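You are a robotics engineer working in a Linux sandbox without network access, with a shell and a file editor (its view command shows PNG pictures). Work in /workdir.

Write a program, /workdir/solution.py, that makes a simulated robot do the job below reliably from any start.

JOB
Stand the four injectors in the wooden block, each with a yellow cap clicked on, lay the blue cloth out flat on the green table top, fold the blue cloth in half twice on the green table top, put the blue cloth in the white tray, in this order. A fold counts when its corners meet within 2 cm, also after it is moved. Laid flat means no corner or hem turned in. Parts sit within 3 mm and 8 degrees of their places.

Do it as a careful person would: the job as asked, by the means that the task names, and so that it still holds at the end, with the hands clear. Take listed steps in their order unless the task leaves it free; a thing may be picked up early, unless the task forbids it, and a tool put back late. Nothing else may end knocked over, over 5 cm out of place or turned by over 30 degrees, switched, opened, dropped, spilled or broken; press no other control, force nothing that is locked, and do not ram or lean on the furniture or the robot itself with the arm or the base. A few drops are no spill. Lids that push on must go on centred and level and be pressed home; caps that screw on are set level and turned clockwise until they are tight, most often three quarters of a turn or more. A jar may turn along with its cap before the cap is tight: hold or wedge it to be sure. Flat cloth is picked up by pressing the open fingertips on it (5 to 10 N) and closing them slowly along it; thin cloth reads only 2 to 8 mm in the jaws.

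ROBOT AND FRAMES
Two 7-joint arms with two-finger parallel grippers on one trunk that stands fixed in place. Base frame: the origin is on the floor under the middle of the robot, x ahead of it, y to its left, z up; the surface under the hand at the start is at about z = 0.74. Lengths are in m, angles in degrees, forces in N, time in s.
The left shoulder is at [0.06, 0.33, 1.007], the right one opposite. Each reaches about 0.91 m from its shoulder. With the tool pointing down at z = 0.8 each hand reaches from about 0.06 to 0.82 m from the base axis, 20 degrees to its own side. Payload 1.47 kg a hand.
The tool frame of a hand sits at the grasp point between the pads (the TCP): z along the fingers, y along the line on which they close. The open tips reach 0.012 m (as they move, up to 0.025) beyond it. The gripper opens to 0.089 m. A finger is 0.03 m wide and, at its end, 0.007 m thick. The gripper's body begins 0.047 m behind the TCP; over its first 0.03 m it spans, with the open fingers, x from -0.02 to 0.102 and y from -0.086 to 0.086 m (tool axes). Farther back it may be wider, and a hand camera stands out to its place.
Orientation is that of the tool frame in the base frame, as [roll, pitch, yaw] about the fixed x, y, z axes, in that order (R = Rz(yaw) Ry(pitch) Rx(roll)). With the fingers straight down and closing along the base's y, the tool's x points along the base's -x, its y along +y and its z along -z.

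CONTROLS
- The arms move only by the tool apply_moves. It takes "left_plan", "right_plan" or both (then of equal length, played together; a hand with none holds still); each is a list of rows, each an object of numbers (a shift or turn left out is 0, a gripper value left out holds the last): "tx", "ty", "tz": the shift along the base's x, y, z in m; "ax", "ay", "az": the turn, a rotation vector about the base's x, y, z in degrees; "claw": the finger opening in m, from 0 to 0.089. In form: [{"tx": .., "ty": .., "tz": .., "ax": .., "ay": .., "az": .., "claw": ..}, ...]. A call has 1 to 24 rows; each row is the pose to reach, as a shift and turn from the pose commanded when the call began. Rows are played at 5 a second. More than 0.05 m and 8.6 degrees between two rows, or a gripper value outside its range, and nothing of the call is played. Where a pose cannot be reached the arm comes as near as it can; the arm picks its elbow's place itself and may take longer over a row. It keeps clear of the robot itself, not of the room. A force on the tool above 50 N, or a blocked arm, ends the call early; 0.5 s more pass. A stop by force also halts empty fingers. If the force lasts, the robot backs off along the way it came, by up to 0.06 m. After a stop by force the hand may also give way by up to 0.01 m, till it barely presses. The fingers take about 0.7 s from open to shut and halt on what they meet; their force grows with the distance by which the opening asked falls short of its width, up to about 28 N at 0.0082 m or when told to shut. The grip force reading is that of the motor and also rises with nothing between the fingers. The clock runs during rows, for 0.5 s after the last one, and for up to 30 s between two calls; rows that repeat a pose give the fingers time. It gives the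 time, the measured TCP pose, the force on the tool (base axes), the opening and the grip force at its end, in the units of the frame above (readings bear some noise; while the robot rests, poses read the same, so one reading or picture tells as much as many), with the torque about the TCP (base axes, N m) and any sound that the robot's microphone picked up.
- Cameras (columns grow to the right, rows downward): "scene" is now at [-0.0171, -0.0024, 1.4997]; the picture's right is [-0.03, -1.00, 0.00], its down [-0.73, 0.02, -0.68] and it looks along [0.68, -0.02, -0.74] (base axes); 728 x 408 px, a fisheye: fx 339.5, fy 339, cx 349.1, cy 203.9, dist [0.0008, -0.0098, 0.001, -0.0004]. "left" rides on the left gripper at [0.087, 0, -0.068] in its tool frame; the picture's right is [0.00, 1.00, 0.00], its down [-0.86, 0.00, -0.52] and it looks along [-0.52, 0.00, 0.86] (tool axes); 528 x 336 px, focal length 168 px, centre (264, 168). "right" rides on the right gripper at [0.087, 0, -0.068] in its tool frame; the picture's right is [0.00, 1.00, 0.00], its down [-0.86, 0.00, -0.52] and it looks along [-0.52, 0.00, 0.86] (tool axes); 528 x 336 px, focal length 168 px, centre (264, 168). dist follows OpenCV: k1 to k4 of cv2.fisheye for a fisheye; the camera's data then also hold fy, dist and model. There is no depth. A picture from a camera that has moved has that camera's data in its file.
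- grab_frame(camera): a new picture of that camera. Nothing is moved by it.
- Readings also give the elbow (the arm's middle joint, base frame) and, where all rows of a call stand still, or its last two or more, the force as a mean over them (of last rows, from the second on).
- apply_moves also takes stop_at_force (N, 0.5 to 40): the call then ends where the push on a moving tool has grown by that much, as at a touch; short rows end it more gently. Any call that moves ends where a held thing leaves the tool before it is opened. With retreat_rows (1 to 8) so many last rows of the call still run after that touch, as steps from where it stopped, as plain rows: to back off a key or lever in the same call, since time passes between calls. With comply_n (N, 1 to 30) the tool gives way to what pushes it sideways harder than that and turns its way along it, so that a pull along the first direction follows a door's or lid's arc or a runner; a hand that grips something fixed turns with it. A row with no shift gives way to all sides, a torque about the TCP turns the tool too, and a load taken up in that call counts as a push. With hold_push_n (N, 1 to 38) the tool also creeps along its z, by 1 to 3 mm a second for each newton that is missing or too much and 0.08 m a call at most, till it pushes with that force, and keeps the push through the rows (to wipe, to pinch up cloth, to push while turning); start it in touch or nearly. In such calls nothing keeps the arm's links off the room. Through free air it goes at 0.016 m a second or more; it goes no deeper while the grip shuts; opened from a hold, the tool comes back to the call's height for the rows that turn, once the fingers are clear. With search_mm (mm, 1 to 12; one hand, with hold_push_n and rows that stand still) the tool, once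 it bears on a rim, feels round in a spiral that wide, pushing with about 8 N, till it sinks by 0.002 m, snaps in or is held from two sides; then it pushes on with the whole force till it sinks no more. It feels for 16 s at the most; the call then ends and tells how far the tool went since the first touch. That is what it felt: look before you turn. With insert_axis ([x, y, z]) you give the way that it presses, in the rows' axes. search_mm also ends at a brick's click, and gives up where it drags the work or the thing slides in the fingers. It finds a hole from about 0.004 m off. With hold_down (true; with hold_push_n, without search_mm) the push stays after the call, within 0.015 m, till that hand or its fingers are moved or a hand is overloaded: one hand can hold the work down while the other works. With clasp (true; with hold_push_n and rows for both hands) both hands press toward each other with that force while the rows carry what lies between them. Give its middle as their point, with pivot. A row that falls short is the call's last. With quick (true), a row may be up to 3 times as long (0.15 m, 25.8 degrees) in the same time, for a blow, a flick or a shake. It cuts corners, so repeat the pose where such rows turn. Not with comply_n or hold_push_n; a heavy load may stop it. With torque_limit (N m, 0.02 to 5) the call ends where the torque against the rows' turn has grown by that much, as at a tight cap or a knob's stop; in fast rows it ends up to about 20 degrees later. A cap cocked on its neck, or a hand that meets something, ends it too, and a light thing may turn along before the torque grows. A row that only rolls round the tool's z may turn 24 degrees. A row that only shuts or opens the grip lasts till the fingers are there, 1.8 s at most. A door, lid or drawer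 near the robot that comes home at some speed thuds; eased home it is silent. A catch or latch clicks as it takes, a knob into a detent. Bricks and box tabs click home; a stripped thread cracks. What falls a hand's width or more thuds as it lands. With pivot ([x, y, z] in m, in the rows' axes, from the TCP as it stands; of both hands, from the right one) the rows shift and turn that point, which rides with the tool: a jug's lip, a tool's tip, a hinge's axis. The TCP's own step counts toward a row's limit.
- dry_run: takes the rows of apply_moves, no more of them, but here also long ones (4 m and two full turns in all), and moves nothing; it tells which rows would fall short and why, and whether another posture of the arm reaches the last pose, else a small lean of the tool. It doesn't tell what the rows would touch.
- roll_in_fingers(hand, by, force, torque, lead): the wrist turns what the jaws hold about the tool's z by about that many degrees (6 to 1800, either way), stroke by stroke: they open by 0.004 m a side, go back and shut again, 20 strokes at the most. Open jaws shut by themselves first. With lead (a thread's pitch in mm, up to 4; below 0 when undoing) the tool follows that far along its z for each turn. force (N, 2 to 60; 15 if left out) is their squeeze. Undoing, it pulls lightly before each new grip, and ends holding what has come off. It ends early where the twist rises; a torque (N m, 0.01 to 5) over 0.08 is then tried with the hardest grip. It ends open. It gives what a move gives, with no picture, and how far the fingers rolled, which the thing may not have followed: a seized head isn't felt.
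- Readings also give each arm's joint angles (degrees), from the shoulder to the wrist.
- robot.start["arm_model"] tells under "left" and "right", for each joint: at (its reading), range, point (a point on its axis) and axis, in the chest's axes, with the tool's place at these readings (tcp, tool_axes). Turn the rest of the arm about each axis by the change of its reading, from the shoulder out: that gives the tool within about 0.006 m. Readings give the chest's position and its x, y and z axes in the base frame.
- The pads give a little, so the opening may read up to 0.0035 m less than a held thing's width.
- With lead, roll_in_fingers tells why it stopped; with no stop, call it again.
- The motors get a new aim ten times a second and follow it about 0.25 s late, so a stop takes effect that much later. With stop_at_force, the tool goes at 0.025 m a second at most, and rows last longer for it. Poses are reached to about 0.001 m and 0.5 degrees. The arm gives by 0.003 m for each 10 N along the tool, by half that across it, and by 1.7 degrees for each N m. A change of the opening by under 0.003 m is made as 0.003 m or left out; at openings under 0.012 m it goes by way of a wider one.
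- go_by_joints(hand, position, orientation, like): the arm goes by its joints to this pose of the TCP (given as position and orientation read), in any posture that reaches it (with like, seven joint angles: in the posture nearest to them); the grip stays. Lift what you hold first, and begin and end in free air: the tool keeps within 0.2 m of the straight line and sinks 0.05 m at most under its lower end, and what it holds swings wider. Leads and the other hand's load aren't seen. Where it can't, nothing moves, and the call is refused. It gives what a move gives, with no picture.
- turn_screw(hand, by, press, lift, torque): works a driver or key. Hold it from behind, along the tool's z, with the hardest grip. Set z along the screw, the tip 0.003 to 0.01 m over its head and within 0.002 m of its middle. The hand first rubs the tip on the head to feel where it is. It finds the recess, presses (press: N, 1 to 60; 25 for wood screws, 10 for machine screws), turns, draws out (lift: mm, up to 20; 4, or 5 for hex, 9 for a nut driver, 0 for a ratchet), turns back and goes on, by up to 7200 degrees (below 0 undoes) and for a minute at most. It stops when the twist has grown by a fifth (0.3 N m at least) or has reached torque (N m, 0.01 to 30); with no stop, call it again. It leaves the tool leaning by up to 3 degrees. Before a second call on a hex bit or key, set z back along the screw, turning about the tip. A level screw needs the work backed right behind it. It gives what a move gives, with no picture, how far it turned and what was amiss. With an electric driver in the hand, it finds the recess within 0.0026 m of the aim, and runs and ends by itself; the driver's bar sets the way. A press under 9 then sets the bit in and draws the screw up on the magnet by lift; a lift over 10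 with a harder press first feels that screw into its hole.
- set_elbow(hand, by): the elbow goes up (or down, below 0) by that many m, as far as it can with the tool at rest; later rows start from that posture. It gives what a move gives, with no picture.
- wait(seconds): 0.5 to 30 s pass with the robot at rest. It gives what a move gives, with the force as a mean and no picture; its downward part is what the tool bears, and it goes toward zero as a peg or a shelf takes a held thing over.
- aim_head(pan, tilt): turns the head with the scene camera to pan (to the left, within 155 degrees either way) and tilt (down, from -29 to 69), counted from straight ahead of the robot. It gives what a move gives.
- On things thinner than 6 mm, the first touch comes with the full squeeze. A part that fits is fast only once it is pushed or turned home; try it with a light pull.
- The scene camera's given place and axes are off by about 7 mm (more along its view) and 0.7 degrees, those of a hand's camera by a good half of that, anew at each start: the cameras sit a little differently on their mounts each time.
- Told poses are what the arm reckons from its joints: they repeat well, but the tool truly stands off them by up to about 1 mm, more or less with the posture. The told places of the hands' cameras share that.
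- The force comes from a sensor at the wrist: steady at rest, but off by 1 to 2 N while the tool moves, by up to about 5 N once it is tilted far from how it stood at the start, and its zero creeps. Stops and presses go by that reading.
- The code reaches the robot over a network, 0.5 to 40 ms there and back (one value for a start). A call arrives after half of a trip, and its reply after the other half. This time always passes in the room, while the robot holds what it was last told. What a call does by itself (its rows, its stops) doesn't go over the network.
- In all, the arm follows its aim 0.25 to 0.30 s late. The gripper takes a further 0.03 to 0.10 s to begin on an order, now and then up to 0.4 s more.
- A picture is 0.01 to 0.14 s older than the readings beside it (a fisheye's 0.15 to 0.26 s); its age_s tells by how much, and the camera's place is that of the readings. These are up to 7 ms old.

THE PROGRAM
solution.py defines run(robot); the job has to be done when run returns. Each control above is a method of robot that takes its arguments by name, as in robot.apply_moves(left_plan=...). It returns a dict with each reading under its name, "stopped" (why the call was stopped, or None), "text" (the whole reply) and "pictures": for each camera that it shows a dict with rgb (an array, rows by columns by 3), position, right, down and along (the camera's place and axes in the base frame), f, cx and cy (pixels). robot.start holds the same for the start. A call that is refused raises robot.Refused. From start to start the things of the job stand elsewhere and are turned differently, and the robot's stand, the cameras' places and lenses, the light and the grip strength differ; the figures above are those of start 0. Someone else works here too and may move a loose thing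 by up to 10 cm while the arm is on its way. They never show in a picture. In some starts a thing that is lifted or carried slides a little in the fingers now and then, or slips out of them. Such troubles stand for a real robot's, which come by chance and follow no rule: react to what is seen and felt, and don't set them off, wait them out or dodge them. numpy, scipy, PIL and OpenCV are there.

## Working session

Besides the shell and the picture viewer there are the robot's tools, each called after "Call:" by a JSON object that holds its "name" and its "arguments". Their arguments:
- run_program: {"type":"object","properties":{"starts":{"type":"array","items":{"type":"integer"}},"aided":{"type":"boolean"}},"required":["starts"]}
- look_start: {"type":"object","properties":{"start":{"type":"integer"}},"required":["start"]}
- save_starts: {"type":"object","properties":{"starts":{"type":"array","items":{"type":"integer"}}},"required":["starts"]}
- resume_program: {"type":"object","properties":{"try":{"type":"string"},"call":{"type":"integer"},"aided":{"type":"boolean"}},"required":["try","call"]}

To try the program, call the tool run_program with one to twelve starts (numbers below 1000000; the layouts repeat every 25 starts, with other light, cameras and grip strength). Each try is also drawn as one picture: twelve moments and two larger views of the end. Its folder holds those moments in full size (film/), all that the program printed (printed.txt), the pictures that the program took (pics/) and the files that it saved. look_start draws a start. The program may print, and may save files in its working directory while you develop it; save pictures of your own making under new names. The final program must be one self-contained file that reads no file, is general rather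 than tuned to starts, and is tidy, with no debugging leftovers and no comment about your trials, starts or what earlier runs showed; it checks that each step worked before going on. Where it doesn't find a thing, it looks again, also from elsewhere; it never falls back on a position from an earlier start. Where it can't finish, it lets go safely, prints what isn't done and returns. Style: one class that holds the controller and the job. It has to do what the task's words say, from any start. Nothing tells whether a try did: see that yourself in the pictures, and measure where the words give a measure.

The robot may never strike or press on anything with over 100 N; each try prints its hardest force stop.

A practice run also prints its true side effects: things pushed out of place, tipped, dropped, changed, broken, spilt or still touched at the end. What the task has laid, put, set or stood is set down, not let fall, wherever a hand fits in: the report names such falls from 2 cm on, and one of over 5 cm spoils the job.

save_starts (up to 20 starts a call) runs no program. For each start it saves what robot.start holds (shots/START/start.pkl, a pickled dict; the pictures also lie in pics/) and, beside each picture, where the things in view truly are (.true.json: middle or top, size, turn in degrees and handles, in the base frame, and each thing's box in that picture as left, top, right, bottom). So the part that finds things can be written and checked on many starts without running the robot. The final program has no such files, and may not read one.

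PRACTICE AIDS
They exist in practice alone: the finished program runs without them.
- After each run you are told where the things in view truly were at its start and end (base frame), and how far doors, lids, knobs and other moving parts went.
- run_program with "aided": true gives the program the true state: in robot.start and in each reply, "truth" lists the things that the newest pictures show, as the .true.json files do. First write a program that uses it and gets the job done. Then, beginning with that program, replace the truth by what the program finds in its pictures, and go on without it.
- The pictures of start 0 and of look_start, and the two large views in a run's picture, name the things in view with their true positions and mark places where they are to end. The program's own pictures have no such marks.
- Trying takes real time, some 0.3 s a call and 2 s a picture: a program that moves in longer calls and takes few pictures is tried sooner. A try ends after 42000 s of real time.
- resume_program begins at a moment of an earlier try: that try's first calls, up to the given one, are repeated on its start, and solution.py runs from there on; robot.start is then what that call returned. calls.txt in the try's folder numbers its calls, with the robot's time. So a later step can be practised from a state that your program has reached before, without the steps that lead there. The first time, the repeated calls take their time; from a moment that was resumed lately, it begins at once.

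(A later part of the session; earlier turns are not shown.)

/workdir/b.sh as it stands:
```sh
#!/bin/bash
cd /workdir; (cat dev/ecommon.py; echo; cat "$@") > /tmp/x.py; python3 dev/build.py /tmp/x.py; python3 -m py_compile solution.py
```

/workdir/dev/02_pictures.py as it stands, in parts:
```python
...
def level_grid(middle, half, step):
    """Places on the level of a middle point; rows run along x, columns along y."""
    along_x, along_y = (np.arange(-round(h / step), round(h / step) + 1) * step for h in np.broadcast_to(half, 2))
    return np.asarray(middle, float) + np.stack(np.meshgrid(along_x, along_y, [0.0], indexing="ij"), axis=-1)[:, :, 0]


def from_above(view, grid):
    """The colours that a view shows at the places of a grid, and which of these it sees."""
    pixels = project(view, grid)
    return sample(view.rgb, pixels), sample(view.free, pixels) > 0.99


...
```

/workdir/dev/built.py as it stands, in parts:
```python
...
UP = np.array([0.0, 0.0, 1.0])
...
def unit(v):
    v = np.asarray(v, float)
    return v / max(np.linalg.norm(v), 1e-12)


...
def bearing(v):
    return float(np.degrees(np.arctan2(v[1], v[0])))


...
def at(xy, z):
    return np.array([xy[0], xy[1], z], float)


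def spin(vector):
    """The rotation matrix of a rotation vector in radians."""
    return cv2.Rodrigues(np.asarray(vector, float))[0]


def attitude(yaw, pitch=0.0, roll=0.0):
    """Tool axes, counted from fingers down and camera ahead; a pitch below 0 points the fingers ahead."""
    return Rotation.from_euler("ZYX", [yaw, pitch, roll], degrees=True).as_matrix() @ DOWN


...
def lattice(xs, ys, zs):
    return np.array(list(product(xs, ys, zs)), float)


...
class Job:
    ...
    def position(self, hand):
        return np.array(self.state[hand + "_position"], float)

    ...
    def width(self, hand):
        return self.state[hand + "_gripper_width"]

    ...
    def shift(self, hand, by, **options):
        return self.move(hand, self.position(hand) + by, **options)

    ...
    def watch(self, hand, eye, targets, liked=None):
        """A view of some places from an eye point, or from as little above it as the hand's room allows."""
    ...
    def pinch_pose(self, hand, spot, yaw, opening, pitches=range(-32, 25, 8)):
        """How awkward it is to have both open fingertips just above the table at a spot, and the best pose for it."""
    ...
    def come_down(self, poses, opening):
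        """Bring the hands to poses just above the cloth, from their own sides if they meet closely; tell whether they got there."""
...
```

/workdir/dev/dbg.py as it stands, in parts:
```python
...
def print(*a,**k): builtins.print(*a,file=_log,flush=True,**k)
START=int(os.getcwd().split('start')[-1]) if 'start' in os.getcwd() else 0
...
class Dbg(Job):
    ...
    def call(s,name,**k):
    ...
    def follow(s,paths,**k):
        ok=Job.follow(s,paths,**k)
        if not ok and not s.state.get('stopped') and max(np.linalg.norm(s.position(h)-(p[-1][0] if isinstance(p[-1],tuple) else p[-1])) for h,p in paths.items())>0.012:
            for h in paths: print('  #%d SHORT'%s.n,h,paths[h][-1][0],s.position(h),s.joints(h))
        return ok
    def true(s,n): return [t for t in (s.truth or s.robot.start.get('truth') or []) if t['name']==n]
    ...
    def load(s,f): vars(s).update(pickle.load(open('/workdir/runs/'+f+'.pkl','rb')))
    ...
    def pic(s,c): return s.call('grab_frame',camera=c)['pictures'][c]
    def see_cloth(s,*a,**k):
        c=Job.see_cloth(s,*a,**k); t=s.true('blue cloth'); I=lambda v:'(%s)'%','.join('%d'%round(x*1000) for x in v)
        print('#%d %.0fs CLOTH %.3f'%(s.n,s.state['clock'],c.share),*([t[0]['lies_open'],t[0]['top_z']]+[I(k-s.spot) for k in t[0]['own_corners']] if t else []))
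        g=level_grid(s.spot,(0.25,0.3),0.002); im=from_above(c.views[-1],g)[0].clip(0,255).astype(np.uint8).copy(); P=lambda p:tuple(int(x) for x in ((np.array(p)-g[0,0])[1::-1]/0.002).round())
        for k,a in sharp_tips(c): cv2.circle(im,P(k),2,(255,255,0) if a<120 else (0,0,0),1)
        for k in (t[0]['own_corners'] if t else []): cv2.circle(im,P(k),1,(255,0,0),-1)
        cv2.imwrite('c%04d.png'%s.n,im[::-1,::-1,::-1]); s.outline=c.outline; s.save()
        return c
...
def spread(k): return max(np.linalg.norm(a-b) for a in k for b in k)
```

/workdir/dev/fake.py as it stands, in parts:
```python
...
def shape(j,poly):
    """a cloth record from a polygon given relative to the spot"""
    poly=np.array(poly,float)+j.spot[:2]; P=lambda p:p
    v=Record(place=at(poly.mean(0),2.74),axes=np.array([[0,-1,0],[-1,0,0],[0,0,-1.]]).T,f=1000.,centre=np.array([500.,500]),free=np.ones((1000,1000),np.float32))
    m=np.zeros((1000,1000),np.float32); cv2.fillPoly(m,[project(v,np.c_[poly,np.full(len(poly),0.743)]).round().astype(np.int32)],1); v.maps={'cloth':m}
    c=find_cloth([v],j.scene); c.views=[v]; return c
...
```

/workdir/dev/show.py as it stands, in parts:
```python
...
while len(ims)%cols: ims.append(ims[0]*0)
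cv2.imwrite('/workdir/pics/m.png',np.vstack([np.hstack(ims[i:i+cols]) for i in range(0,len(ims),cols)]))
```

Call:
{"name": "run_program", "arguments": {"starts": [125,126,127,128,129,131,132,133,135,136,138,139], "aided": true}}

```text
start 125: the program ran to its end; ended at 833 s after 349 calls; force stops 0; side effects: none; picture: runs/041_start125/film.png
truly, at the start (base frame, m): tested injector middle [0.479, 0.44, 0.765], turned 80.0 degrees; tested injector middle [0.352, 0.429, 0.765], turned 96.0 degrees; tested injector middle [0.52, 0.402, 0.802], turned -90.0 degrees; tested injector middle [0.52, 0.356, 0.802], turned -90.0 degrees; yellow dust cap middle [0.3, 0.455, 0.759], turned 31.0 degrees; yellow dust cap middle [0.314, 0.287, 0.747], turned -14.0 degrees; yellow dust cap middle [0.359, 0.501, 0.759], turned -96.0 degrees; yellow dust cap middle [0.324, 0.373, 0.759], turned 127.0 degrees; blue cloth middle [0.406, -0.185, 0.763], its own corners [[0.502, -0.134, 0.741], [0.456, -0.232, 0.741], [0.359, -0.194, 0.801], [0.428, -0.095, 0.741]], 21% lying open; green table top top [0.62, 0.24, 0.74], turned -90.0 degrees; cloth tray top [0.719, 0.362, 0.744], turned -97.0 degrees; carrying block middle [0.422, 0.425, 0.777], turned -90.0 degrees; injector board middle [0.43, 0.425, 0.77], turned -90.0 degrees; red peg middle [0.635, -0.105, 0.746], turned -4.0 degrees; yellow peg middle [0.635, -0.155, 0.746], turned 5.0 degrees; orange t-shirt middle [0.413, 0.705, 0.783], its own corners (two of the hem, then the upper outer ends) [[0.294, 0.705, 0.749], [0.452, 0.721, 0.745], [0.314, 0.589, 0.756], [0.336, 0.786, 0.749]], the middle of its top edge [0.541, 0.634, 0.746], 14% lying open
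truly, at the end (base frame, m): tested injector middle [0.479, 0.44, 0.765], turned 80.0 degrees; tested injector middle [0.352, 0.429, 0.765], turned 96.0 degrees; tested injector middle [0.52, 0.402, 0.802], turned -90.0 degrees; tested injector middle [0.52, 0.356, 0.802], turned -90.0 degrees; yellow dust cap middle [0.3, 0.455, 0.759], turned 31.0 degrees; blue cloth middle [0.707, 0.361, 0.749], its own corners [[0.621, 0.307, 0.749], [0.625, 0.325, 0.755], [0.609, 0.308, 0.745], [0.614, 0.299, 0.746]], 27% lying open; green table top top [0.62, 0.24, 0.74], turned -90.0 degrees; cloth tray top [0.719, 0.362, 0.744], turned -97.0 degrees; white tray middle [0.719, 0.362, 0.751], turned -97.0 degrees; carrying block middle [0.422, 0.425, 0.777], turned -90.0 degrees; injector board middle [0.43, 0.425, 0.77], turned -90.0 degrees; folded orange t-shirt middle [0.744, 0.691, 0.769], turned -89.0 degrees; folded orange t-shirt middle [0.761, 0.696, 0.749], turned -91.0 degrees; orange t-shirt middle [0.413, 0.705, 0.783], its own corners (two of the hem, then the upper outer ends) [[0.294, 0.705, 0.749], [0.452, 0.721, 0.745], [0.314, 0.589, 0.756], [0.336, 0.786, 0.749]], the middle of its top edge [0.541, 0.634, 0.746], 14% lying open; laundry tray middle [0.42, 0.697, 0.762], turned -90.0 degrees

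start 126: the program ran to its end; ended at 472 s after 212 calls; force stops 1, the hardest at 50 N; side effects: none; picture: runs/041_start126/film.png
truly, at the start (base frame, m): tested injector middle [0.57, 0.344, 0.802], turned -90.0 degrees; tested injector middle [0.57, 0.298, 0.802], turned -90.0 degrees; tested injector middle [0.57, 0.252, 0.802], turned -90.0 degrees; tested injector middle [0.57, 0.206, 0.802], turned -90.0 degrees; yellow dust cap middle [0.528, 0.278, 0.759], turned -95.0 degrees; yellow dust cap middle [0.524, 0.373, 0.759], turned 161.0 degrees; yellow dust cap middle [0.529, 0.33, 0.759], turned 143.0 degrees; yellow dust cap middle [0.407, 0.355, 0.759], turned 63.0 degrees; blue cloth middle [0.413, -0.366, 0.757], its own corners [[0.519, -0.292, 0.741], [0.479, -0.402, 0.741], [0.343, -0.378, 0.741], [0.331, -0.284, 0.741]], 29% lying open; green table top top [0.67, 0.09, 0.74], turned -90.0 degrees; cloth tray top [0.74, 0.275, 0.744], turned -90.0 degrees; carrying block middle [0.472, 0.275, 0.777], turned -90.0 degrees; injector board middle [0.48, 0.275, 0.77], turned -90.0 degrees; red peg middle [0.685, -0.255, 0.746], turned -4.0 degrees; yellow peg middle [0.685, -0.305, 0.746], turned 5.0 degrees
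truly, at the end (base frame, m): tested injector middle [0.57, 0.344, 0.802], turned -90.0 degrees; tested injector middle [0.57, 0.298, 0.802], turned -90.0 degrees; tested injector middle [0.57, 0.252, 0.802], turned -90.0 degrees; tested injector middle [0.57, 0.206, 0.802], turned -90.0 degrees; blue cloth middle [0.738, 0.28, 0.748], its own corners [[0.652, 0.219, 0.747], [0.651, 0.224, 0.753], [0.658, 0.212, 0.745], [0.676, 0.192, 0.745]], 28% lying open; green table top top [0.67, 0.09, 0.74], turned -90.0 degrees; cloth tray top [0.74, 0.275, 0.744], turned -90.0 degrees; white tray middle [0.74, 0.275, 0.751], turned -90.0 degrees; carrying block middle [0.472, 0.275, 0.777], turned -90.0 degrees; injector board middle [0.48, 0.275, 0.77], turned -90.0 degrees; folded orange t-shirt middle [0.793, 0.542, 0.769], turned -89.0 degrees; folded orange t-shirt middle [0.811, 0.547, 0.749], turned -91.0 degrees; orange t-shirt middle [0.463, 0.555, 0.783], its own corners (two of the hem, then the upper outer ends) [[0.344, 0.555, 0.749], [0.502, 0.571, 0.745], [0.364, 0.44, 0.756], [0.385, 0.636, 0.749]], the middle of its top edge [0.591, 0.484, 0.746], 14% lying open; laundry tray middle [0.47, 0.547, 0.762], turned -90.0 degrees

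start 127: the program ran to its end; ended at 629 s after 275 calls; force stops 0; side effects: none; picture: runs/041_start127/film.png
truly, at the start (base frame, m): tested injector middle [0.52, 0.394, 0.802], turned -90.0 degrees; tested injector middle [0.48, 0.324, 0.765], turned 97.0 degrees; tested injector middle [0.52, 0.302, 0.802], turned -90.0 degrees; tested injector middle [0.521, 0.179, 0.753], turned -173.0 degrees; yellow dust cap middle [0.368, 0.358, 0.759], turned 149.0 degrees; yellow dust cap middle [0.357, 0.415, 0.759], turned 63.0 degrees; yellow dust cap middle [0.311, 0.294, 0.759], turned 176.0 degrees; yellow dust cap middle [0.323, 0.23, 0.759], turned -57.0 degrees; blue cloth middle [0.406, -0.314, 0.758], its own corners [[0.52, -0.283, 0.758], [0.464, -0.36, 0.741], [0.353, -0.352, 0.741], [0.396, -0.221, 0.742]], 25% lying open; green table top top [0.62, 0.14, 0.74], turned -90.0 degrees; cloth tray top [0.728, 0.294, 0.744], turned -103.0 degrees; carrying block middle [0.422, 0.325, 0.777], turned -90.0 degrees; injector board middle [0.43, 0.325, 0.77], turned -90.0 degrees
truly, at the end (base frame, m): tested injector middle [0.52, 0.394, 0.802], turned -90.0 degrees; tested injector middle [0.48, 0.324, 0.765], turned 97.0 degrees; tested injector middle [0.52, 0.302, 0.802], turned -90.0 degrees; tested injector middle [0.539, 0.179, 0.752], turned -114.0 degrees; blue cloth middle [0.729, 0.305, 0.749], its own corners [[0.636, 0.263, 0.75], [0.633, 0.26, 0.745], [0.635, 0.255, 0.746], [0.644, 0.255, 0.748]], 25% lying open; green table top top [0.62, 0.14, 0.74], turned -90.0 degrees; cloth tray top [0.728, 0.294, 0.744], turned -103.0 degrees; white tray middle [0.728, 0.294, 0.751], turned -103.0 degrees; carrying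 block middle [0.422, 0.325, 0.777], turned -90.0 degrees; injector board middle [0.43, 0.325, 0.77], turned -90.0 degrees; folded orange t-shirt middle [0.743, 0.593, 0.769], turned -89.0 degrees; folded orange t-shirt middle [0.761, 0.596, 0.749], turned -91.0 degrees; orange t-shirt middle [0.413, 0.605, 0.783], its own corners (two of the hem, then the upper outer ends) [[0.294, 0.605, 0.749], [0.452, 0.621, 0.745], [0.314, 0.489, 0.756], [0.336, 0.686, 0.749]], the middle of its top edge [0.541, 0.534, 0.746], 14% lying open; laundry tray middle [0.42, 0.597, 0.762], turned -90.0 degrees

start 128: the program ran to its end; ended at 668 s after 286 calls; force stops 0; side effects: none; picture: runs/041_start128/film.png
truly, at the start (base frame, m): tested injector middle [0.525, 0.381, 0.784], turned -92.0 degrees; tested injector middle [0.354, 0.3, 0.765], turned 85.0 degrees; tested injector middle [0.52, 0.252, 0.802], turned -90.0 degrees; tested injector middle [0.478, 0.138, 0.753], turned -114.0 degrees; yellow dust cap middle [0.311, 0.306, 0.759], turned 75.0 degrees; yellow dust cap middle [0.28, 0.247, 0.749], turned 88.0 degrees; yellow dust cap middle [0.285, 0.384, 0.748], turned 47.0 degrees; yellow dust cap middle [0.306, 0.201, 0.759], turned -95.0 degrees; blue cloth middle [0.438, -0.409, 0.759], its own corners [[0.553, -0.391, 0.76], [0.475, -0.46, 0.741], [0.374, -0.438, 0.741], [0.451, -0.324, 0.744]], 23% lying open; green table top top [0.62, 0.09, 0.74], turned -90.0 degrees; cloth tray top [0.695, 0.215, 0.744], turned -92.0 degrees; carrying block middle [0.422, 0.275, 0.777], turned -90.0 degrees; injector board middle [0.43, 0.275, 0.77], turned -90.0 degrees; orange t-shirt middle [0.413, 0.557, 0.783], its own corners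 (two of the hem, then the upper outer ends) [[0.294, 0.556, 0.749], [0.452, 0.573, 0.745], [0.315, 0.44, 0.756], [0.335, 0.637, 0.749]], the middle of its top edge [0.542, 0.486, 0.746], 14% lying open; laundry tray middle [0.42, 0.548, 0.762], turned -90.0 degrees; white tray middle [0.695, 0.215, 0.751], turned -92.0 degrees
truly, at the end (base frame, m): tested injector middle [0.525, 0.381, 0.784], turned -92.0 degrees; tested injector middle [0.354, 0.3, 0.765], turned 85.0 degrees; tested injector middle [0.52, 0.252, 0.802], turned -90.0 degrees; tested injector middle [0.478, 0.138, 0.753], turned -114.0 degrees; yellow dust cap middle [0.311, 0.306, 0.759], turned 75.0 degrees; yellow dust cap middle [0.285, 0.384, 0.748], turned 47.0 degrees; yellow dust cap middle [0.306, 0.201, 0.759], turned -95.0 degrees; blue cloth middle [0.694, 0.217, 0.748], its own corners [[0.607, 0.139, 0.75], [0.643, 0.148, 0.75], [0.63, 0.153, 0.76], [0.604, 0.145, 0.745]], 28% lying open; green table top top [0.62, 0.09, 0.74], turned -90.0 degrees; cloth tray top [0.695, 0.215, 0.744], turned -92.0 degrees; white tray middle [0.695, 0.215, 0.751], turned -92.0 degrees; carrying block middle [0.422, 0.275, 0.777], turned -90.0 degrees; injector board middle [0.43, 0.275, 0.77], turned -90.0 degrees; folded orange t-shirt middle [0.744, 0.541, 0.769], turned -89.0 degrees; folded orange t-shirt middle [0.761, 0.546, 0.749], turned -91.0 degrees

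start 129: the program ran to its end; ended at 845 s after 357 calls; force stops 1, the hardest at 50 N; side effects: none; picture: runs/041_start129/film.png
truly, at the start (base frame, m): tested injector middle [0.623, 0.387, 0.764], turned 27.0 degrees; tested injector middle [0.633, 0.459, 0.764], turned -16.0 degrees; tested injector middle [0.67, 0.352, 0.802], turned -90.0 degrees; tested injector middle [0.67, 0.306, 0.802], turned -90.0 degrees; yellow dust cap middle [0.485, 0.444, 0.759], turned -90.0 degrees; yellow dust cap middle [0.459, 0.243, 0.747], turned 0.0 degrees; yellow dust cap middle [0.487, 0.239, 0.747], turned 27.0 degrees; blue cloth middle [0.543, -0.251, 0.763], its own corners [[0.652, -0.251, 0.753], [0.572, -0.303, 0.741], [0.498, -0.261, 0.741], [0.58, -0.164, 0.742]], 22% lying open; green table top top [0.77, 0.19, 0.74], turned -90.0 degrees; cloth tray top [0.84, 0.375, 0.744], turned -90.0 degrees; carrying block middle [0.572, 0.375, 0.777], turned -90.0 degrees; injector board middle [0.58, 0.375, 0.77], turned -90.0 degrees
truly, at the end (base frame, m): tested injector middle [0.633, 0.459, 0.764], turned -16.0 degrees; tested injector middle [0.67, 0.352, 0.802], turned -90.0 degrees; tested injector middle [0.67, 0.306, 0.802], turned -90.0 degrees; yellow dust cap middle [0.459, 0.243, 0.747], turned 0.0 degrees; yellow dust cap middle [0.677, 0.482, 0.749], turned 0.0 degrees; yellow dust cap middle [0.487, 0.239, 0.747], turned 27.0 degrees; blue cloth middle [0.838, 0.385, 0.749], its own corners [[0.773, 0.297, 0.756], [0.779, 0.307, 0.745], [0.786, 0.3, 0.745], [0.775, 0.295, 0.754]], 26% lying open; green table top top [0.77, 0.19, 0.74], turned -90.0 degrees; cloth tray top [0.84, 0.375, 0.744], turned -90.0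 degrees; white tray middle [0.84, 0.375, 0.751], turned -90.0 degrees; carrying block middle [0.572, 0.375, 0.777], turned -90.0 degrees; injector board middle [0.58, 0.375, 0.77], turned -90.0 degrees; folded orange t-shirt middle [0.894, 0.643, 0.769], turned -89.0 degrees; folded orange t-shirt middle [0.911, 0.647, 0.749], turned -92.0 degrees; orange t-shirt middle [0.562, 0.658, 0.783], its own corners (two of the hem, then the upper outer ends) [[0.444, 0.657, 0.749], [0.601, 0.674, 0.745], [0.464, 0.542, 0.756], [0.484, 0.739, 0.749]], the middle of its top edge [0.691, 0.587, 0.746], 14% lying open; laundry tray middle [0.569, 0.65, 0.762], turned -90.0 degrees

start 131: the program ran to its end; ended at 859 s after 395 calls; force stops 0; side effects: none; picture: runs/041_start131/film.png
truly, at the start (base frame, m): tested injector middle [0.283, 0.281, 0.765], turned 1.0 degrees; tested injector middle [0.47, 0.298, 0.802], turned -90.0 degrees; tested injector middle [0.431, 0.302, 0.765], turned -82.0 degrees; tested injector middle [0.29, 0.185, 0.764], turned 123.0 degrees; yellow dust cap middle [0.312, 0.333, 0.759], turned 59.0 degrees; yellow dust cap middle [0.48, 0.165, 0.747], turned -55.0 degrees; yellow dust cap middle [0.251, 0.369, 0.759], turned -62.0 degrees; blue cloth middle [0.339, -0.38, 0.757], its own corners [[0.454, -0.371, 0.745], [0.395, -0.428, 0.741], [0.295, -0.392, 0.741], [0.236, -0.297, 0.741]], 29% lying open; green table top top [0.57, 0.09, 0.74], turned -90.0 degrees; cloth tray top [0.658, 0.263, 0.744], turned -88.0 degrees; carrying block middle [0.372, 0.275, 0.777], turned -90.0 degrees; injector board middle [0.38, 0.275, 0.77], turned -90.0 degrees; red peg middle [0.585, -0.255, 0.746], turned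 -4.0 degrees; yellow peg middle [0.585, -0.305, 0.746], turned 5.0 degrees; white tray middle [0.658, 0.263, 0.751], turned -88.0 degrees; peg tin middle [0.695, -0.275, 0.755], turned 0.0 degrees
truly, at the end (base frame, m): tested injector middle [0.283, 0.281, 0.765], turned 1.0 degrees; tested injector middle [0.47, 0.298, 0.802], turned -90.0 degrees; tested injector middle [0.431, 0.302, 0.765], turned -82.0 degrees; tested injector middle [0.29, 0.185, 0.764], turned 123.0 degrees; yellow dust cap middle [0.312, 0.333, 0.759], turned 59.0 degrees; yellow dust cap middle [0.48, 0.165, 0.747], turned -55.0 degrees; yellow dust cap middle [0.237, 0.203, 0.748], turned -90.0 degrees; yellow dust cap middle [0.251, 0.369, 0.759], turned -62.0 degrees; blue cloth middle [0.379, -0.032, 0.742], its own corners [[0.313, 0.117, 0.741], [0.321, -0.188, 0.741], [0.324, -0.199, 0.741], [0.284, 0.108, 0.741]], 50% lying open; green table top top [0.57, 0.09, 0.74], turned -90.0 degrees; cloth tray top [0.658, 0.263, 0.744], turned -88.0 degrees; orange t-shirt middle [0.363, 0.555, 0.783], its own corners (two of the hem, then the upper outer ends) [[0.244, 0.555, 0.749], [0.402, 0.571, 0.745], [0.264, 0.439, 0.756], [0.285, 0.636, 0.749]], the middle of its top edge [0.491, 0.484, 0.746], 14% lying open; laundry tray middle [0.37, 0.547, 0.762], turned -90.0 degrees; carrying block middle [0.372, 0.275, 0.777], turned -90.0 degrees; injector board middle [0.38, 0.275, 0.77], turned -90.0 degrees; red peg middle [0.585, -0.255, 0.746], turned -4.0 degrees

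start 132: the program ran to its end; ended at 620 s after 269 calls; force stops 0; side effects: none; picture: runs/041_start132/film.png
truly, at the start (base frame, m): tested injector middle [0.526, 0.408, 0.764], turned 25.0 degrees; tested injector middle [0.57, 0.348, 0.802], turned -90.0 degrees; tested injector middle [0.57, 0.302, 0.802], turned -90.0 degrees; tested injector middle [0.57, 0.256, 0.802], turned -90.0 degrees; yellow dust cap middle [0.361, 0.404, 0.759], turned 56.0 degrees; yellow dust cap middle [0.417, 0.417, 0.759], turned -14.0 degrees; yellow dust cap middle [0.423, 0.34, 0.759], turned 6.0 degrees; yellow dust cap middle [0.529, 0.365, 0.759], turned -113.0 degrees; blue cloth middle [0.448, -0.347, 0.76], its own corners [[0.546, -0.312, 0.741], [0.493, -0.415, 0.741], [0.369, -0.354, 0.741], [0.491, -0.298, 0.786]], 24% lying open; green table top top [0.67, 0.14, 0.74], turned -90.0 degrees; cloth tray top [0.778, 0.266, 0.744], turned -104.0 degrees; carrying block middle [0.472, 0.325, 0.777], turned -90.0 degrees; injector board middle [0.48, 0.325, 0.77], turned -90.0 degrees; orange t-shirt middle [0.463, 0.606, 0.783], its own corners (two of the hem, then the upper outer ends) [[0.344, 0.606, 0.749], [0.502, 0.622, 0.745], [0.364, 0.49, 0.756], [0.385, 0.687, 0.749]], the middle of its top edge [0.591, 0.534, 0.746], 14% lying open; laundry tray middle [0.47, 0.598, 0.762], turned -90.0 degrees
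truly, at the end (base frame, m): tested injector middle [0.526, 0.408, 0.764], turned 25.0 degrees; tested injector middle [0.57, 0.348, 0.802], turned -90.0 degrees; tested injector middle [0.57, 0.302, 0.802], turned -90.0 degrees; tested injector middle [0.57, 0.256, 0.802], turned -90.0 degrees; yellow dust cap middle [0.361, 0.404, 0.759], turned 56.0 degrees; yellow dust cap middle [0.417, 0.417, 0.759], turned -14.0 degrees; blue cloth middle [0.781, 0.27, 0.749], its own corners [[0.678, 0.214, 0.747], [0.704, 0.213, 0.75], [0.699, 0.223, 0.752], [0.691, 0.214, 0.745]], 27% lying open; green table top top [0.67, 0.14, 0.74], turned -90.0 degrees; cloth tray top [0.778, 0.266, 0.744], turned -104.0 degrees; white tray middle [0.778, 0.266, 0.751], turned -104.0 degrees; carrying block middle [0.472, 0.325, 0.777], turned -90.0 degrees; injector board middle [0.48, 0.325, 0.77], turned -90.0 degrees; folded orange t-shirt middle [0.793, 0.591, 0.769], turned -89.0 degrees; folded orange t-shirt middle [0.81, 0.596, 0.749], turned -91.0 degrees

start 133: the program ran to its end; ended at 824 s after 339 calls; force stops 0; side effects: none; picture: runs/041_start133/film.png
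truly, at the start (base frame, m): tested injector middle [0.498, 0.36, 0.765], turned 11.0 degrees; tested injector middle [0.67, 0.348, 0.802], turned -90.0 degrees; tested injector middle [0.67, 0.302, 0.802], turned -90.0 degrees; tested injector middle [0.67, 0.256, 0.802], turned -90.0 degrees; yellow dust cap middle [0.45, 0.322, 0.759], turned -179.0 degrees; yellow dust cap middle [0.485, 0.238, 0.759], turned 19.0 degrees; yellow dust cap middle [0.436, 0.252, 0.747], turned -178.0 degrees; blue cloth middle [0.559, -0.36, 0.761], its own corners [[0.61, -0.28, 0.741], [0.6, -0.404, 0.741], [0.508, -0.378, 0.741], [0.596, -0.277, 0.748]], 20% lying open; green table top top [0.77, 0.14, 0.74], turned -90.0 degrees; cloth tray top [0.84, 0.325, 0.744], turned -90.0 degrees; carrying block middle [0.572, 0.325, 0.777], turned -90.0 degrees; injector board middle [0.58, 0.325, 0.77], turned -90.0 degrees
truly, at the end (base frame, m): tested injector middle [0.498, 0.36, 0.765], turned 11.0 degrees; tested injector middle [0.67, 0.348, 0.802], turned -90.0 degrees; tested injector middle [0.67, 0.302, 0.802], turned -90.0 degrees; tested injector middle [0.67, 0.256, 0.802], turned -90.0 degrees; yellow dust cap middle [0.45, 0.322, 0.759], turned -179.0 degrees; blue cloth middle [0.834, 0.337, 0.749], its own corners [[0.753, 0.276, 0.752], [0.763, 0.263, 0.745], [0.761, 0.256, 0.748], [0.767, 0.255, 0.75]], 26% lying open; green table top top [0.77, 0.14, 0.74], turned -90.0 degrees; cloth tray top [0.84, 0.325, 0.744], turned -90.0 degrees; white tray middle [0.84, 0.325, 0.751], turned -90.0 degrees; carrying block middle [0.572, 0.325, 0.777], turned -90.0 degrees; injector board middle [0.58, 0.325, 0.77], turned -90.0 degrees; folded orange t-shirt middle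 [0.893, 0.596, 0.769], turned -90.0 degrees; folded orange t-shirt middle [0.91, 0.6, 0.749], turned -92.0 degrees; orange t-shirt middle [0.563, 0.605, 0.783], its own corners (two of the hem, then the upper outer ends) [[0.444, 0.605, 0.749], [0.602, 0.621, 0.745], [0.464, 0.49, 0.756], [0.485, 0.686, 0.749]], the middle of its top edge [0.691, 0.534, 0.746], 14% lying open; laundry tray middle [0.57, 0.597, 0.762], turned -90.0 degrees

start 135: the program ran to its end; ended at 980 s after 405 calls; force stops 0; side effects: none; picture: runs/041_start135/film.png
truly, at the start (base frame, m): tested injector middle [0.341, 0.209, 0.752], turned 80.0 degrees; tested injector middle [0.48, 0.329, 0.764], turned 159.0 degrees; tested injector middle [0.52, 0.302, 0.802], turned -90.0 degrees; tested injector middle [0.52, 0.256, 0.802], turned -90.0 degrees; yellow dust cap middle [0.335, 0.394, 0.759], turned -90.0 degrees; yellow dust cap middle [0.305, 0.35, 0.759], turned 134.0 degrees; yellow dust cap middle [0.331, 0.432, 0.748], turned -1.0 degrees; blue cloth middle [0.44, -0.29, 0.761], its own corners [[0.544, -0.249, 0.759], [0.49, -0.36, 0.741], [0.381, -0.234, 0.741], [0.479, -0.219, 0.741]], 24% lying open; green table top top [0.62, 0.14, 0.74], turned -90.0 degrees; cloth tray top [0.721, 0.298, 0.744], turned -96.0 degrees; carrying block middle [0.422, 0.325, 0.777], turned -90.0 degrees; injector board middle [0.43, 0.325, 0.77], turned -90.0 degrees; red peg middle [0.635, -0.205, 0.746], turned -4.0 degrees; orange t-shirt middle [0.413, 0.605, 0.783], its own corners (two of the hem, then the upper outer ends) [[0.294, 0.605, 0.749], [0.452, 0.621, 0.745], [0.314, 0.489, 0.756], [0.336, 0.686, 0.749]], the middle of its top edge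 [0.541, 0.534, 0.746], 14% lying open; yellow peg middle [0.635, -0.255, 0.746], turned 5.0 degrees
truly, at the end (base frame, m): tested injector middle [0.341, 0.209, 0.752], turned 80.0 degrees; tested injector middle [0.48, 0.329, 0.764], turned 159.0 degrees; tested injector middle [0.52, 0.302, 0.802], turned -90.0 degrees; tested injector middle [0.52, 0.256, 0.802], turned -90.0 degrees; yellow dust cap middle [0.461, 0.417, 0.759], turned -147.0 degrees; blue cloth middle [0.701, 0.289, 0.749], its own corners [[0.601, 0.283, 0.767], [0.614, 0.232, 0.745], [0.616, 0.225, 0.75], [0.616, 0.22, 0.752]], 29% lying open; green table top top [0.62, 0.14, 0.74], turned -90.0 degrees; cloth tray top [0.721, 0.298, 0.744], turned -96.0 degrees; white tray middle [0.721, 0.298, 0.751], turned -96.0 degrees; carrying block middle [0.422, 0.325, 0.777], turned -90.0 degrees; injector board middle [0.43, 0.325, 0.77], turned -90.0 degrees; folded orange t-shirt middle [0.744, 0.595, 0.769], turned -89.0 degrees; folded orange t-shirt middle [0.761, 0.597, 0.749], turned -91.0 degrees; orange t-shirt middle [0.413, 0.605, 0.783], its own corners (two of the hem, then the upper outer ends) [[0.294, 0.605, 0.749], [0.452, 0.621, 0.745], [0.314, 0.489, 0.756], [0.336, 0.686, 0.749]], the middle of its top edge [0.541, 0.534, 0.746], 14% lying open; laundry tray middle [0.42, 0.597, 0.762], turned -90.0 degrees

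start 136: the program ran to its end; ended at 1144 s after 487 calls; force stops 0; side effects: none; picture: runs/041_start136/film.png
truly, at the start (base frame, m): tested injector middle [0.677, 0.341, 0.752], turned 91.0 degrees; tested injector middle [0.67, 0.248, 0.802], turned -90.0 degrees; tested injector middle [0.67, 0.202, 0.802], turned -90.0 degrees; tested injector middle [0.67, 0.156, 0.802], turned -90.0 degrees; yellow dust cap middle [0.447, 0.177, 0.759], turned 176.0 degrees; yellow dust cap middle [0.49, 0.166, 0.759], turned 89.0 degrees; yellow dust cap middle [0.461, 0.332, 0.748], turned -179.0 degrees; blue cloth middle [0.591, -0.407, 0.761], its own corners [[0.66, -0.324, 0.754], [0.65, -0.444, 0.741], [0.528, -0.422, 0.741], [0.621, -0.36, 0.777]], 20% lying open; green table top top [0.77, 0.04, 0.74], turned -90.0 degrees; cloth tray top [0.87, 0.183, 0.744], turned -102.0 degrees; orange t-shirt middle [0.563, 0.509, 0.783], its own corners (two of the hem, then the upper outer ends) [[0.444, 0.508, 0.749], [0.601, 0.526, 0.745], [0.467, 0.391, 0.757], [0.484, 0.589, 0.749]], the middle of its top edge [0.692, 0.44, 0.746], 14% lying open; laundry tray middle [0.57, 0.501, 0.762], turned -89.0 degrees
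truly, at the end (base frame, m): tested injector middle [0.677, 0.341, 0.752], turned 91.0 degrees; tested injector middle [0.67, 0.248, 0.802], turned -90.0 degrees; tested injector middle [0.67, 0.202, 0.802], turned -90.0 degrees; tested injector middle [0.67, 0.156, 0.802], turned -90.0 degrees; blue cloth middle [0.869, 0.191, 0.749], its own corners [[0.815, 0.09, 0.748], [0.81, 0.114, 0.753], [0.809, 0.112, 0.755], [0.808, 0.103, 0.745]], 25% lying open; green table top top [0.77, 0.04, 0.74], turned -90.0 degrees; cloth tray top [0.87, 0.183, 0.744], turned -102.0 degrees; white tray middle [0.87, 0.183, 0.751], turned -102.0 degrees; carrying block middle [0.572, 0.225, 0.777], turned -90.0 degrees; injector board middle [0.58, 0.225, 0.77], turned -90.0 degrees; folded orange t-shirt middle [0.893, 0.493, 0.769], turned -89.0 degrees; folded orange t-shirt middle [0.91, 0.496, 0.749], turned -91.0 degrees; orange t-shirt middle [0.563, 0.509, 0.783], its own corners (two of the hem, then the upper outer ends) [[0.444, 0.508, 0.749], [0.601, 0.526, 0.745], [0.467, 0.391, 0.757], [0.484, 0.589, 0.749]], the middle of its top edge [0.692, 0.44, 0.746], 14% lying open; laundry tray middle [0.57, 0.501, 0.762], turned -89.0 degrees

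start 138: the program ran to its end; ended at 817 s after 365 calls; force stops 0; side effects: none; picture: runs/041_start138/film.png
truly, at the start (base frame, m): tested injector middle [0.67, 0.294, 0.802], turned -90.0 degrees; tested injector middle [0.67, 0.248, 0.802], turned -90.0 degrees; tested injector middle [0.67, 0.202, 0.802], turned -90.0 degrees; tested injector middle [0.67, 0.156, 0.802], turned -90.0 degrees; yellow dust cap middle [0.464, 0.317, 0.759], turned 75.0 degrees; yellow dust cap middle [0.458, 0.233, 0.759], turned 136.0 degrees; yellow dust cap middle [0.469, 0.177, 0.759], turned 54.0 degrees; blue cloth middle [0.558, -0.399, 0.757], its own corners [[0.683, -0.403, 0.741], [0.604, -0.473, 0.741], [0.48, -0.414, 0.741], [0.51, -0.272, 0.741]], 37% lying open; green table top top [0.77, 0.04, 0.74], turned -90.0 degrees; cloth tray top [0.871, 0.193, 0.744], turned -87.0 degrees; orange t-shirt middle [0.563, 0.505, 0.783], its own corners (two of the hem, then the upper outer ends) [[0.444, 0.505, 0.749], [0.602, 0.521, 0.745], [0.464, 0.39, 0.756], [0.485, 0.586, 0.749]], the middle of its top edge [0.691, 0.434, 0.746], 14% lying open; laundry tray middle [0.57, 0.497, 0.762], turned -90.0 degrees
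truly, at the end (base frame, m): tested injector middle [0.67, 0.294, 0.802], turned -90.0 degrees; tested injector middle [0.67, 0.248, 0.802], turned -90.0 degrees; tested injector middle [0.67, 0.202, 0.802], turned -90.0 degrees; tested injector middle [0.67, 0.156, 0.802], turned -90.0 degrees; blue cloth middle [0.869, 0.194, 0.749], its own corners [[0.787, 0.137, 0.753], [0.798, 0.118, 0.75], [0.8, 0.115, 0.752], [0.808, 0.108, 0.75]], 25% lying open; green table top top [0.77, 0.04, 0.74], turned -90.0 degrees; cloth tray top [0.871, 0.193, 0.744], turned -87.0 degrees; white tray middle [0.871, 0.193, 0.751], turned -87.0 degrees; carrying block middle [0.572, 0.225, 0.777], turned -90.0 degrees; injector board middle [0.58, 0.225, 0.77], turned -90.0 degrees; folded orange t-shirt middle [0.893, 0.491, 0.769], turned -89.0 degrees; folded orange t-shirt middle [0.91, 0.496, 0.749], turned -91.0 degrees; orange t-shirt middle [0.563, 0.505, 0.783], its own corners (two of the hem, then the upper outer ends) [[0.444, 0.505, 0.749], [0.602, 0.521, 0.745], [0.464, 0.39, 0.756], [0.485, 0.586, 0.749]], the middle of its top edge [0.691, 0.434, 0.746], 14% lying open; laundry tray middle [0.57, 0.497, 0.762], turned -90.0 degrees

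start 139: the program ran to its end; ended at 593 s after 254 calls; force stops 0; side effects: none; picture: runs/041_start139/film.png
truly, at the start (base frame, m): tested injector middle [0.57, 0.344, 0.802], turned -90.0 degrees; tested injector middle [0.398, 0.389, 0.753], turned -93.0 degrees; tested injector middle [0.539, 0.275, 0.764], turned 29.0 degrees; tested injector middle [0.541, 0.331, 0.764], turned -121.0 degrees; yellow dust cap middle [0.396, 0.32, 0.759], turned -52.0 degrees; yellow dust cap middle [0.352, 0.303, 0.759], turned -93.0 degrees; yellow dust cap middle [0.385, 0.252, 0.759], turned -90.0 degrees; blue cloth middle [0.466, -0.377, 0.759], its own corners [[0.584, -0.356, 0.76], [0.52, -0.441, 0.741], [0.421, -0.38, 0.741], [0.467, -0.29, 0.756]], 25% lying open; green table top top [0.67, 0.09, 0.74], turned -90.0 degrees; cloth tray top [0.77, 0.208, 0.744], turned -103.0 degrees; carrying block middle [0.469, 0.275, 0.777], turned -90.0 degrees; injector board middle [0.48, 0.275, 0.77], turned -90.0 degrees; orange t-shirt middle [0.463, 0.556, 0.783], its own corners (two of the hem, then the upper outer ends) [[0.344, 0.556, 0.749], [0.502, 0.572, 0.745], [0.364, 0.44, 0.756], [0.386, 0.637, 0.749]], the middle of its top edge [0.591, 0.484, 0.746], 14% lying open; laundry tray middle [0.47, 0.548, 0.762], turned -90.0 degrees; red peg middle [0.685, -0.255, 0.746], turned -4.0 degrees; yellow peg middle [0.685, -0.305, 0.746], turned 5.0 degrees
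truly, at the end (base frame, m): tested injector middle [0.57, 0.344, 0.802], turned -90.0 degrees; tested injector middle [0.398, 0.389, 0.753], turned -93.0 degrees; tested injector middle [0.539, 0.275, 0.764], turned 29.0 degrees; tested injector middle [0.541, 0.331, 0.764], turned -121.0 degrees; blue cloth middle [0.765, 0.223, 0.748], its own corners [[0.685, 0.159, 0.748], [0.69, 0.166, 0.751], [0.667, 0.177, 0.745], [0.669, 0.167, 0.745]], 27% lying open; green table top top [0.67, 0.09, 0.74], turned -90.0 degrees; cloth tray top [0.77, 0.208, 0.744], turned -103.0 degrees; white tray middle [0.77, 0.208, 0.751], turned -103.0 degrees; carrying block middle [0.469, 0.275, 0.777], turned -90.0 degrees; injector board middle [0.48, 0.275, 0.77], turned -90.0 degrees; folded orange t-shirt middle [0.793, 0.541, 0.769], turned -89.0 degrees; folded orange t-shirt middle [0.81, 0.546, 0.749], turned -91.0 degrees
```

```bash
cd /workdir; ./fo.sh 041 | cut -c1-260; ./f2.sh 041 | cut -c1-200
```

```text
125: 21. 29. 52. 55. 48. 53. 52. 53 LOST #189l27,r8 #196r36 76/43. | #229 0.817 #234 drag ('l', ([-79., 81.]), ([-163., SP379. | #243 0.763 #248 drag ('l', ([19., 136.]), ([143., 14 SP375. 101/13. 101/12. 103/9 #297l27,r27
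 F1 #311 m5 [2 316] [1 310] right 18 0 #319r60,l44 !meet | #337 0.265 mis2 0.016 -93 -131 77 31 SP28
 R s8 t0 w0.002 | #349 0.291 tray -104 -98 80 91 SP30
126: 30. 59. 78 #109l24,r24 98/16. 102/15. 104/6 #164l27,r27
 F1 #176 m10 [-3 314] [1 314] right 18 -12 #183r45,l63 | #200 0.281 mis2 0.016 -92 -133 80 41 SP34
 R s0 t0 w0.012 STOP[s are from after the stop); the commanded pose is now the measured one] | #212 0.290 tray -90 -82 87 94 SP41
127: 25. 70. 57. 67. 74/45. 77 #157l23,r23 92/18. 100/14. 102/9. 103/9 #226l27,r27
 F1 #239 m10 [6 -3] [2 -3] right 18 -12 #246r53,l61 | #263 0.261 mis2 0.019 -91 -127 78 39 SP15
 R s12 t0 w0.0023 | #275 0.268 tray -84 -73 94 102 SP12
128: 23. 59. 50. 68. 71. 92/38 #159l28,r0 #166r28 89. 95/27. 102/10. 102/4 #239l28,r24
 F1 #252 m5 [-2 2] [-33 2] right 11 -12 #259r43,l76 | #275 0.278 mis2 0.022 -95 -141 86 32 SP41
 R s0 t0 w0.0032 | #286 0.296 tray -89 -91 91 86 SP39
129: 21. 49. 55. 74. 75. 78. 82/41 #176l24,r28 92/14. 97/13. 100/18. 99/13. 100/18. | #271 1.007 #276 drag ('l', ([-89., 109.]), ([-158., SP444. | #285 0.828 #290 drag ('l', ([66., 145.]), ([144., 14 SP412. 105/6 #306l28,r24
 F1 #320 m8 [3 -3] [-3 -1] right 4 0 #327r36,l48 !meet | #345 0.272 mis2 0.014 -94 -132 80 34 SP47
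 R s16 t12 w0.002 STOP[s are from after the stop); the commanded pose is now the measured one] | #357 0.271 tray -87 -82 95 98 SP17
131: 30. 56. 64. 78. 85. 94. 96/24. 101/10. 102/6 #208l25,r25
 F1 #220 m5 [-33 0] [-4 -2] right 18 -12 LOST #227r536,l551 | #239 0.470 #244 drag ('l', ([32., 100.]), ([32., 12 SP290. | #253 0.520 #259 drag ('l', ([-75., 110.]), ([-74., 13 SP314.
 F1 #269 m9 [-29 -3] [-1 -11] right 18 -12 LOST #276r479,l472 !meet !meet !meet !meet !meet !meet !meet !meet !meet | #305 0.457 #306 TEXT left hand out of reach, approach SP279 !meet. | #324 0.515 #329 drag ('l', ([-73., 108.]), ([-73., 13 SP312.
 F1 #339 m8 [-30 -7] [3 -9] right 18 -12 #346r47,l112 !meet !meet !meet !meet | #360 0.409 #361 TEXT right hand out of reach, approac SP248. | #379 0.506 #384 drag ('l', ([-76., 107.]), ([-78., 13 SP300. | #395 0.515 Traceback (most recent call last): SP316 | 
132: 24. 44. 69. 72/37. 88/33. 94 #157l24,r12 #164r28 91/27. 96/25. 103/7 #220l24,r24
 F1 #232 m5 [-3 -1] [-2 1] right 18 -12 #239r44,l64 | #256 0.252 mis2 0.027 -92 -132 78 27 SP25
 R s20 t0 w0.0032 | #269 0.293 tray -84 -85 96 91 SP26
133: 20. 32. 56. 71. 76. 83 #161l24,r33 92/13. 97/10. 99/13. 98/12. 99/13. | #254 0.998 #259 drag ('l', ([-90., 107.]), ([-162., SP444. | #269 0.831 #274 drag ('l', ([62., 144.]), ([143., 14 SP413. 104/6 #289l27,r24
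 F1 #304 m5 [-2 -1] [-1 0] right 11 -12 #312r39,l51 | #328 0.265 mis2 0.020 -84 -132 84 38 SP18
 R s20 t6 w0.0024 | #339 0.270 tray -87 -72 79 94 SP25
135: 24. 46. 65. 73. 80 #140l21,r8 #147r40 69. 69. 74 #205l23,r32 69. 77/42 #247l32,r27 95/15. 101/13. 103/8 #302l23,r27
 F1 #314 m7 [2 1] [2 2] right 18 -12 #321r756,l61 LOST | #335 0.406 #340 drag ('l', ([34., 57.]), ([37., 84., SP251. | #351 0.507 #353 TEXT right hand out of reach, approac SP303.
 F1 #367 m16 [8 -12] [-4 -9] right 18 -12 #375r67,l40 | #393 0.278 mis2 0.021 -93 -129 81 40 SP31
 R s4 t0 w0.0017 | #405 0.308 tray -128 -105 78 92 SP66
136: 20. 31. 53. 43. 66. 77. 79. 84 #194l23,r27 72 #219l27,r31 82/37. 88/32. 89/24. | #282 0.903 #287 drag ('l', ([-82., 110.]), ([-160., SP411. | #298 0.766 #300 TEXT right hand out of reach, approac SP379. 95/17. 92/25. 95/29. 91/27. | #381 0.925 #386 drag (
 F1 #449 m9 [4 -7] [-1 -4] right 4 -24 #456r47,l51 | #474 0.261 mis2 0.027 -81 -130 84 39 SP22
 R s20 t20 w0.0023 | #487 0.276 tray -103 -103 101 102 SP25
138: 37. 75. 70. 79. 86 #148l0,r24 #155l24 89/28. 98/17. 100/20. 100/15. 100/16. | #258 1.029 #263 drag ('l', ([-90., 111.]), ([-161., SP442. | #273 0.832 #275 TEXT right hand out of reach, approac SP414. 105/8. 104/8 #311l24,r24
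 F1 #326 m9 [0 0] [-3 2] right 18 -24 #334r48,l56 | #352 0.257 mis2 0.016 -87 -127 81 33 SP20
 R s36 t0 w0.002 | #365 0.257 tray -87 -80 83 87 SP36
139: 25. 40. 61. 77. 84 #140l24,r29 94/16. 99/18. 102/8. 102/6 #207l29,r29
 F1 #219 m5 [-4 315] [-2 313] right 18 -24 #226r40,l48 | #243 0.270 mis2 0.018 -84 -129 93 37 SP27
 R s16 t0 w0.0024 | #254 0.276 tray -95 -68 85 98 SP26
125 try1 right 18 0 r60,l44 | #323 -7,11 5,11 -1,-5 3,-17 z33,20,19,36 S32 | #337 -10,14 1,0 1,-11 6,-3 z1,1,1,13 S28
126 try1 right 18 -12 r45,l63 | #187 0,24 14,0 -8,-2 -6,-21 z13,1,22,26 S48 | #200 -3,5 16,-18 -7,5 -5,6 z1,1,2,8 S34
127 try1 right 18 -12 r53,l61 | #250 0,12 5,10 5,-11 -10,-11 z9,5,4,19 S31 | #263 -1,6 2,-1 4,-6 -6,2 z1,2,4,6 S15
128 try1 right 11 -12 r43,l76 | #263 -13,14 -12,7 21,-7 3,-14 z8,5,6,16 S42 | #275 -18,6 -14,-2 21,-3 11,0 z1,6,6,14 S41
129 try1 right 4 0 r36,l48 | #331 8,14 11,11 -4,-3 -15,-22 z24,20,36,37 S47 | #345 14,26 5,-6 -8,-10 -11,-10 z1,1,12,16 S47
132 try1 right 18 -12 r44,l64 | #243 8,6 -9,2 5,-2 -4,-6 z7,7,11,22 S24 | #256 5,1 -15,0 8,-4 1,3 z2,4,5,8 S25
133 try1 right 11 -12 r39,l51 | #316 3,14 -1,2 2,-6 -4,-10 z8,5,2,20 S29 | #328 0,5 0,-3 4,-8 -4,5 z1,3,5,9 S18
135 try2 right 18 -12 r67,l40 | #379 7,17 5,-1 2,-7 -16,-8 z9,11,4,32 S43 | #393 2,4 7,-2 4,-13 -14,11 z1,4,6,7 S31
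136 try1 right 4 -24 r47,l51 | #460 -1,23 3,5 1,-13 -3,-15 z10,1,13,12 S39 | #474 -2,7 0,-12 2,3 0,1 z1,2,16,19 S22
138 try1 right 18 -24 r48,l56 | #338 5,5 -2,5 6,-1 -8,-8 z10,4,6,21 S23 | #352 -2,5 1,-3 7,-7 -6,4 z6,6,5,12 S20
139 try1 right 18 -24 r40,l48 | #230 -6,11 -5,12 6,-6 5,-17 z10,6,4,10 S31 | #243 -11,11 -7,1 8,-7 10,-5 z1,1,3,4 S27
```

```bash
cd /workdir && cat >> dev/dbg.py <<'EOF'
def polar(j,tag,out,hand='right'):
    j.pic(hand); K=np.array(j.true('blue cloth')[0]['own_corners']); R=K-K.mean(0)
    print('#%d %s S%.0f lat'%(j.n,tag,spread(K)*1000),*(R@np.cross(UP,out)*1000).round().astype(int),'rad',*(R@out*1000).round().astype(int),'z',*((K[:,2]-.74)*1000).round().astype(int),'at',*((K.mean(0)-j.spot)[:2]*1000).round().astype(int)); return K
def closeup(j,tip,out,hand='right',name=None):
    v=j.watch(hand,at(tip,tip[2]+0.12),tip+lattice((-.04,.04),(-.04,.04),[0]),attitude(bearing(-out),-15))
    g=tip+(level_grid(np.zeros(3),0.06,0.0005))@spin([0,0,np.radians(bearing(-out))]).T-out*0.02
    im=from_above(v,g)[0]; cv2.imwrite('k%04d.png'%j.n,np.clip(im*(130/np.percentile(im,70)),0,255).astype(np.uint8)[::-1,::-1,::-1])
EOF
cat > dev/e24.py <<'EOF'
FROM={126:200,125:337,132:256,139:243,135:393,128:275}
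def run(robot):
    j=Dbg(robot); j.load('041_start%d/st%d'%(START,FROM[START])); j.scene.views=[]
    try:
        c=j.see_cloth(); K=np.array(j.true('blue cloth')[0]['own_corners']); out=unit(at(K.mean(0)-c.middle,0)); side=np.cross(UP,out)
        closeup(j,K.mean(0),out); K=polar(j,'start',out)
        for d,over in ((0.022,0.0),(0.022,0.008),(0.03,0.008),(0.022,0.02)):
            m=K.mean(0); lat=(K-m)@side; tip=m+side*(lat.max()+lat.min())/2
            op=min(2*d+np.ptp(lat)+0.012,0.088)
            j.come_down({'right':j.pinch_pose('right',tip-out*(d-0.015),bearing(-out),op,[0])[1]},op)
            j.call('apply_moves',right_plan=[{}]*3,hold_push_n=4)
            ws=[*np.arange(op-0.004,2*d-over+0.003,-0.004)]+[2*d-over]*3
            j.call('apply_moves',right_plan=[{'claw':float(w),'tx':0.0002*(-1)**i} for i,w in enumerate(ws)],hold_push_n=4)
            polar(j,' shut %.3f'%j.width('right'),out)
            j.follow({'right':[j.position('right')+UP*0.003]},claws={'right':2*d+0.015}); j.shift('right',UP*0.04)
            closeup(j,K.mean(0),out); K=polar(j,'open',out)
    except Exception:
        import traceback; print(traceback.format_exc())
EOF
./b.sh dev/e24.py; cat > km.sh <<'EOF'
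#!/bin/bash
# km.sh scale RUN... : montage of corner close-ups, one row per run
python3 - "$@" <<'PY'
import sys,glob,cv2,numpy as np
sc=float(sys.argv[1]); ims=[]
for r in sys.argv[2:]:
  for f in sorted(glob.glob('/workdir/runs/%s*/k0*.png'%r)):
    i=cv2.resize(cv2.imread(f),None,fx=sc,fy=sc,interpolation=cv2.INTER_AREA); cv2.putText(i,f.split('start')[1].replace('/k0',':')[:-4],(2,10),0,0.35,(0,255,255),1); ims.append(i)
cols=min(len(ims),int(1500/ims[0].shape[1]))
while len(ims)%cols: ims.append(ims[0]*0)
cv2.imwrite('/workdir/pics/m.png',np.vstack([np.hstack(ims[i:i+cols]) for i in range(0,len(ims),cols)]))
PY
EOF
chmod +x km.sh; sed -n '199,201p' runs/041_start126/calls.txt | cut -c1-100; grep -n "def level_grid" -A8 dev/02_pictures.py; grep -n "def gripper_points" -A22 dev/03_shapes.py
```

```text
199 442.4 s wait
200 442.5 s grab_frame
201 446.1 s apply_moves
46:def level_grid(middle, half, step):
47-    """Places on the level of a middle point; rows run along x, columns along y."""
48-    along_x, along_y = (np.arange(-round(h / step), round(h / step) + 1) * step for h in np.broadcast_to(half, 2))
49-    return np.asarray(middle, float) + np.stack(np.meshgrid(along_x, along_y, [0.0], indexing="ij"), axis=-1)[:, :, 0]
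50-
51-
52-def from_above(view, grid):
53-    """The colours that a view shows at the places of a grid, and which of these it sees."""
54-    pixels = project(view, grid)
```

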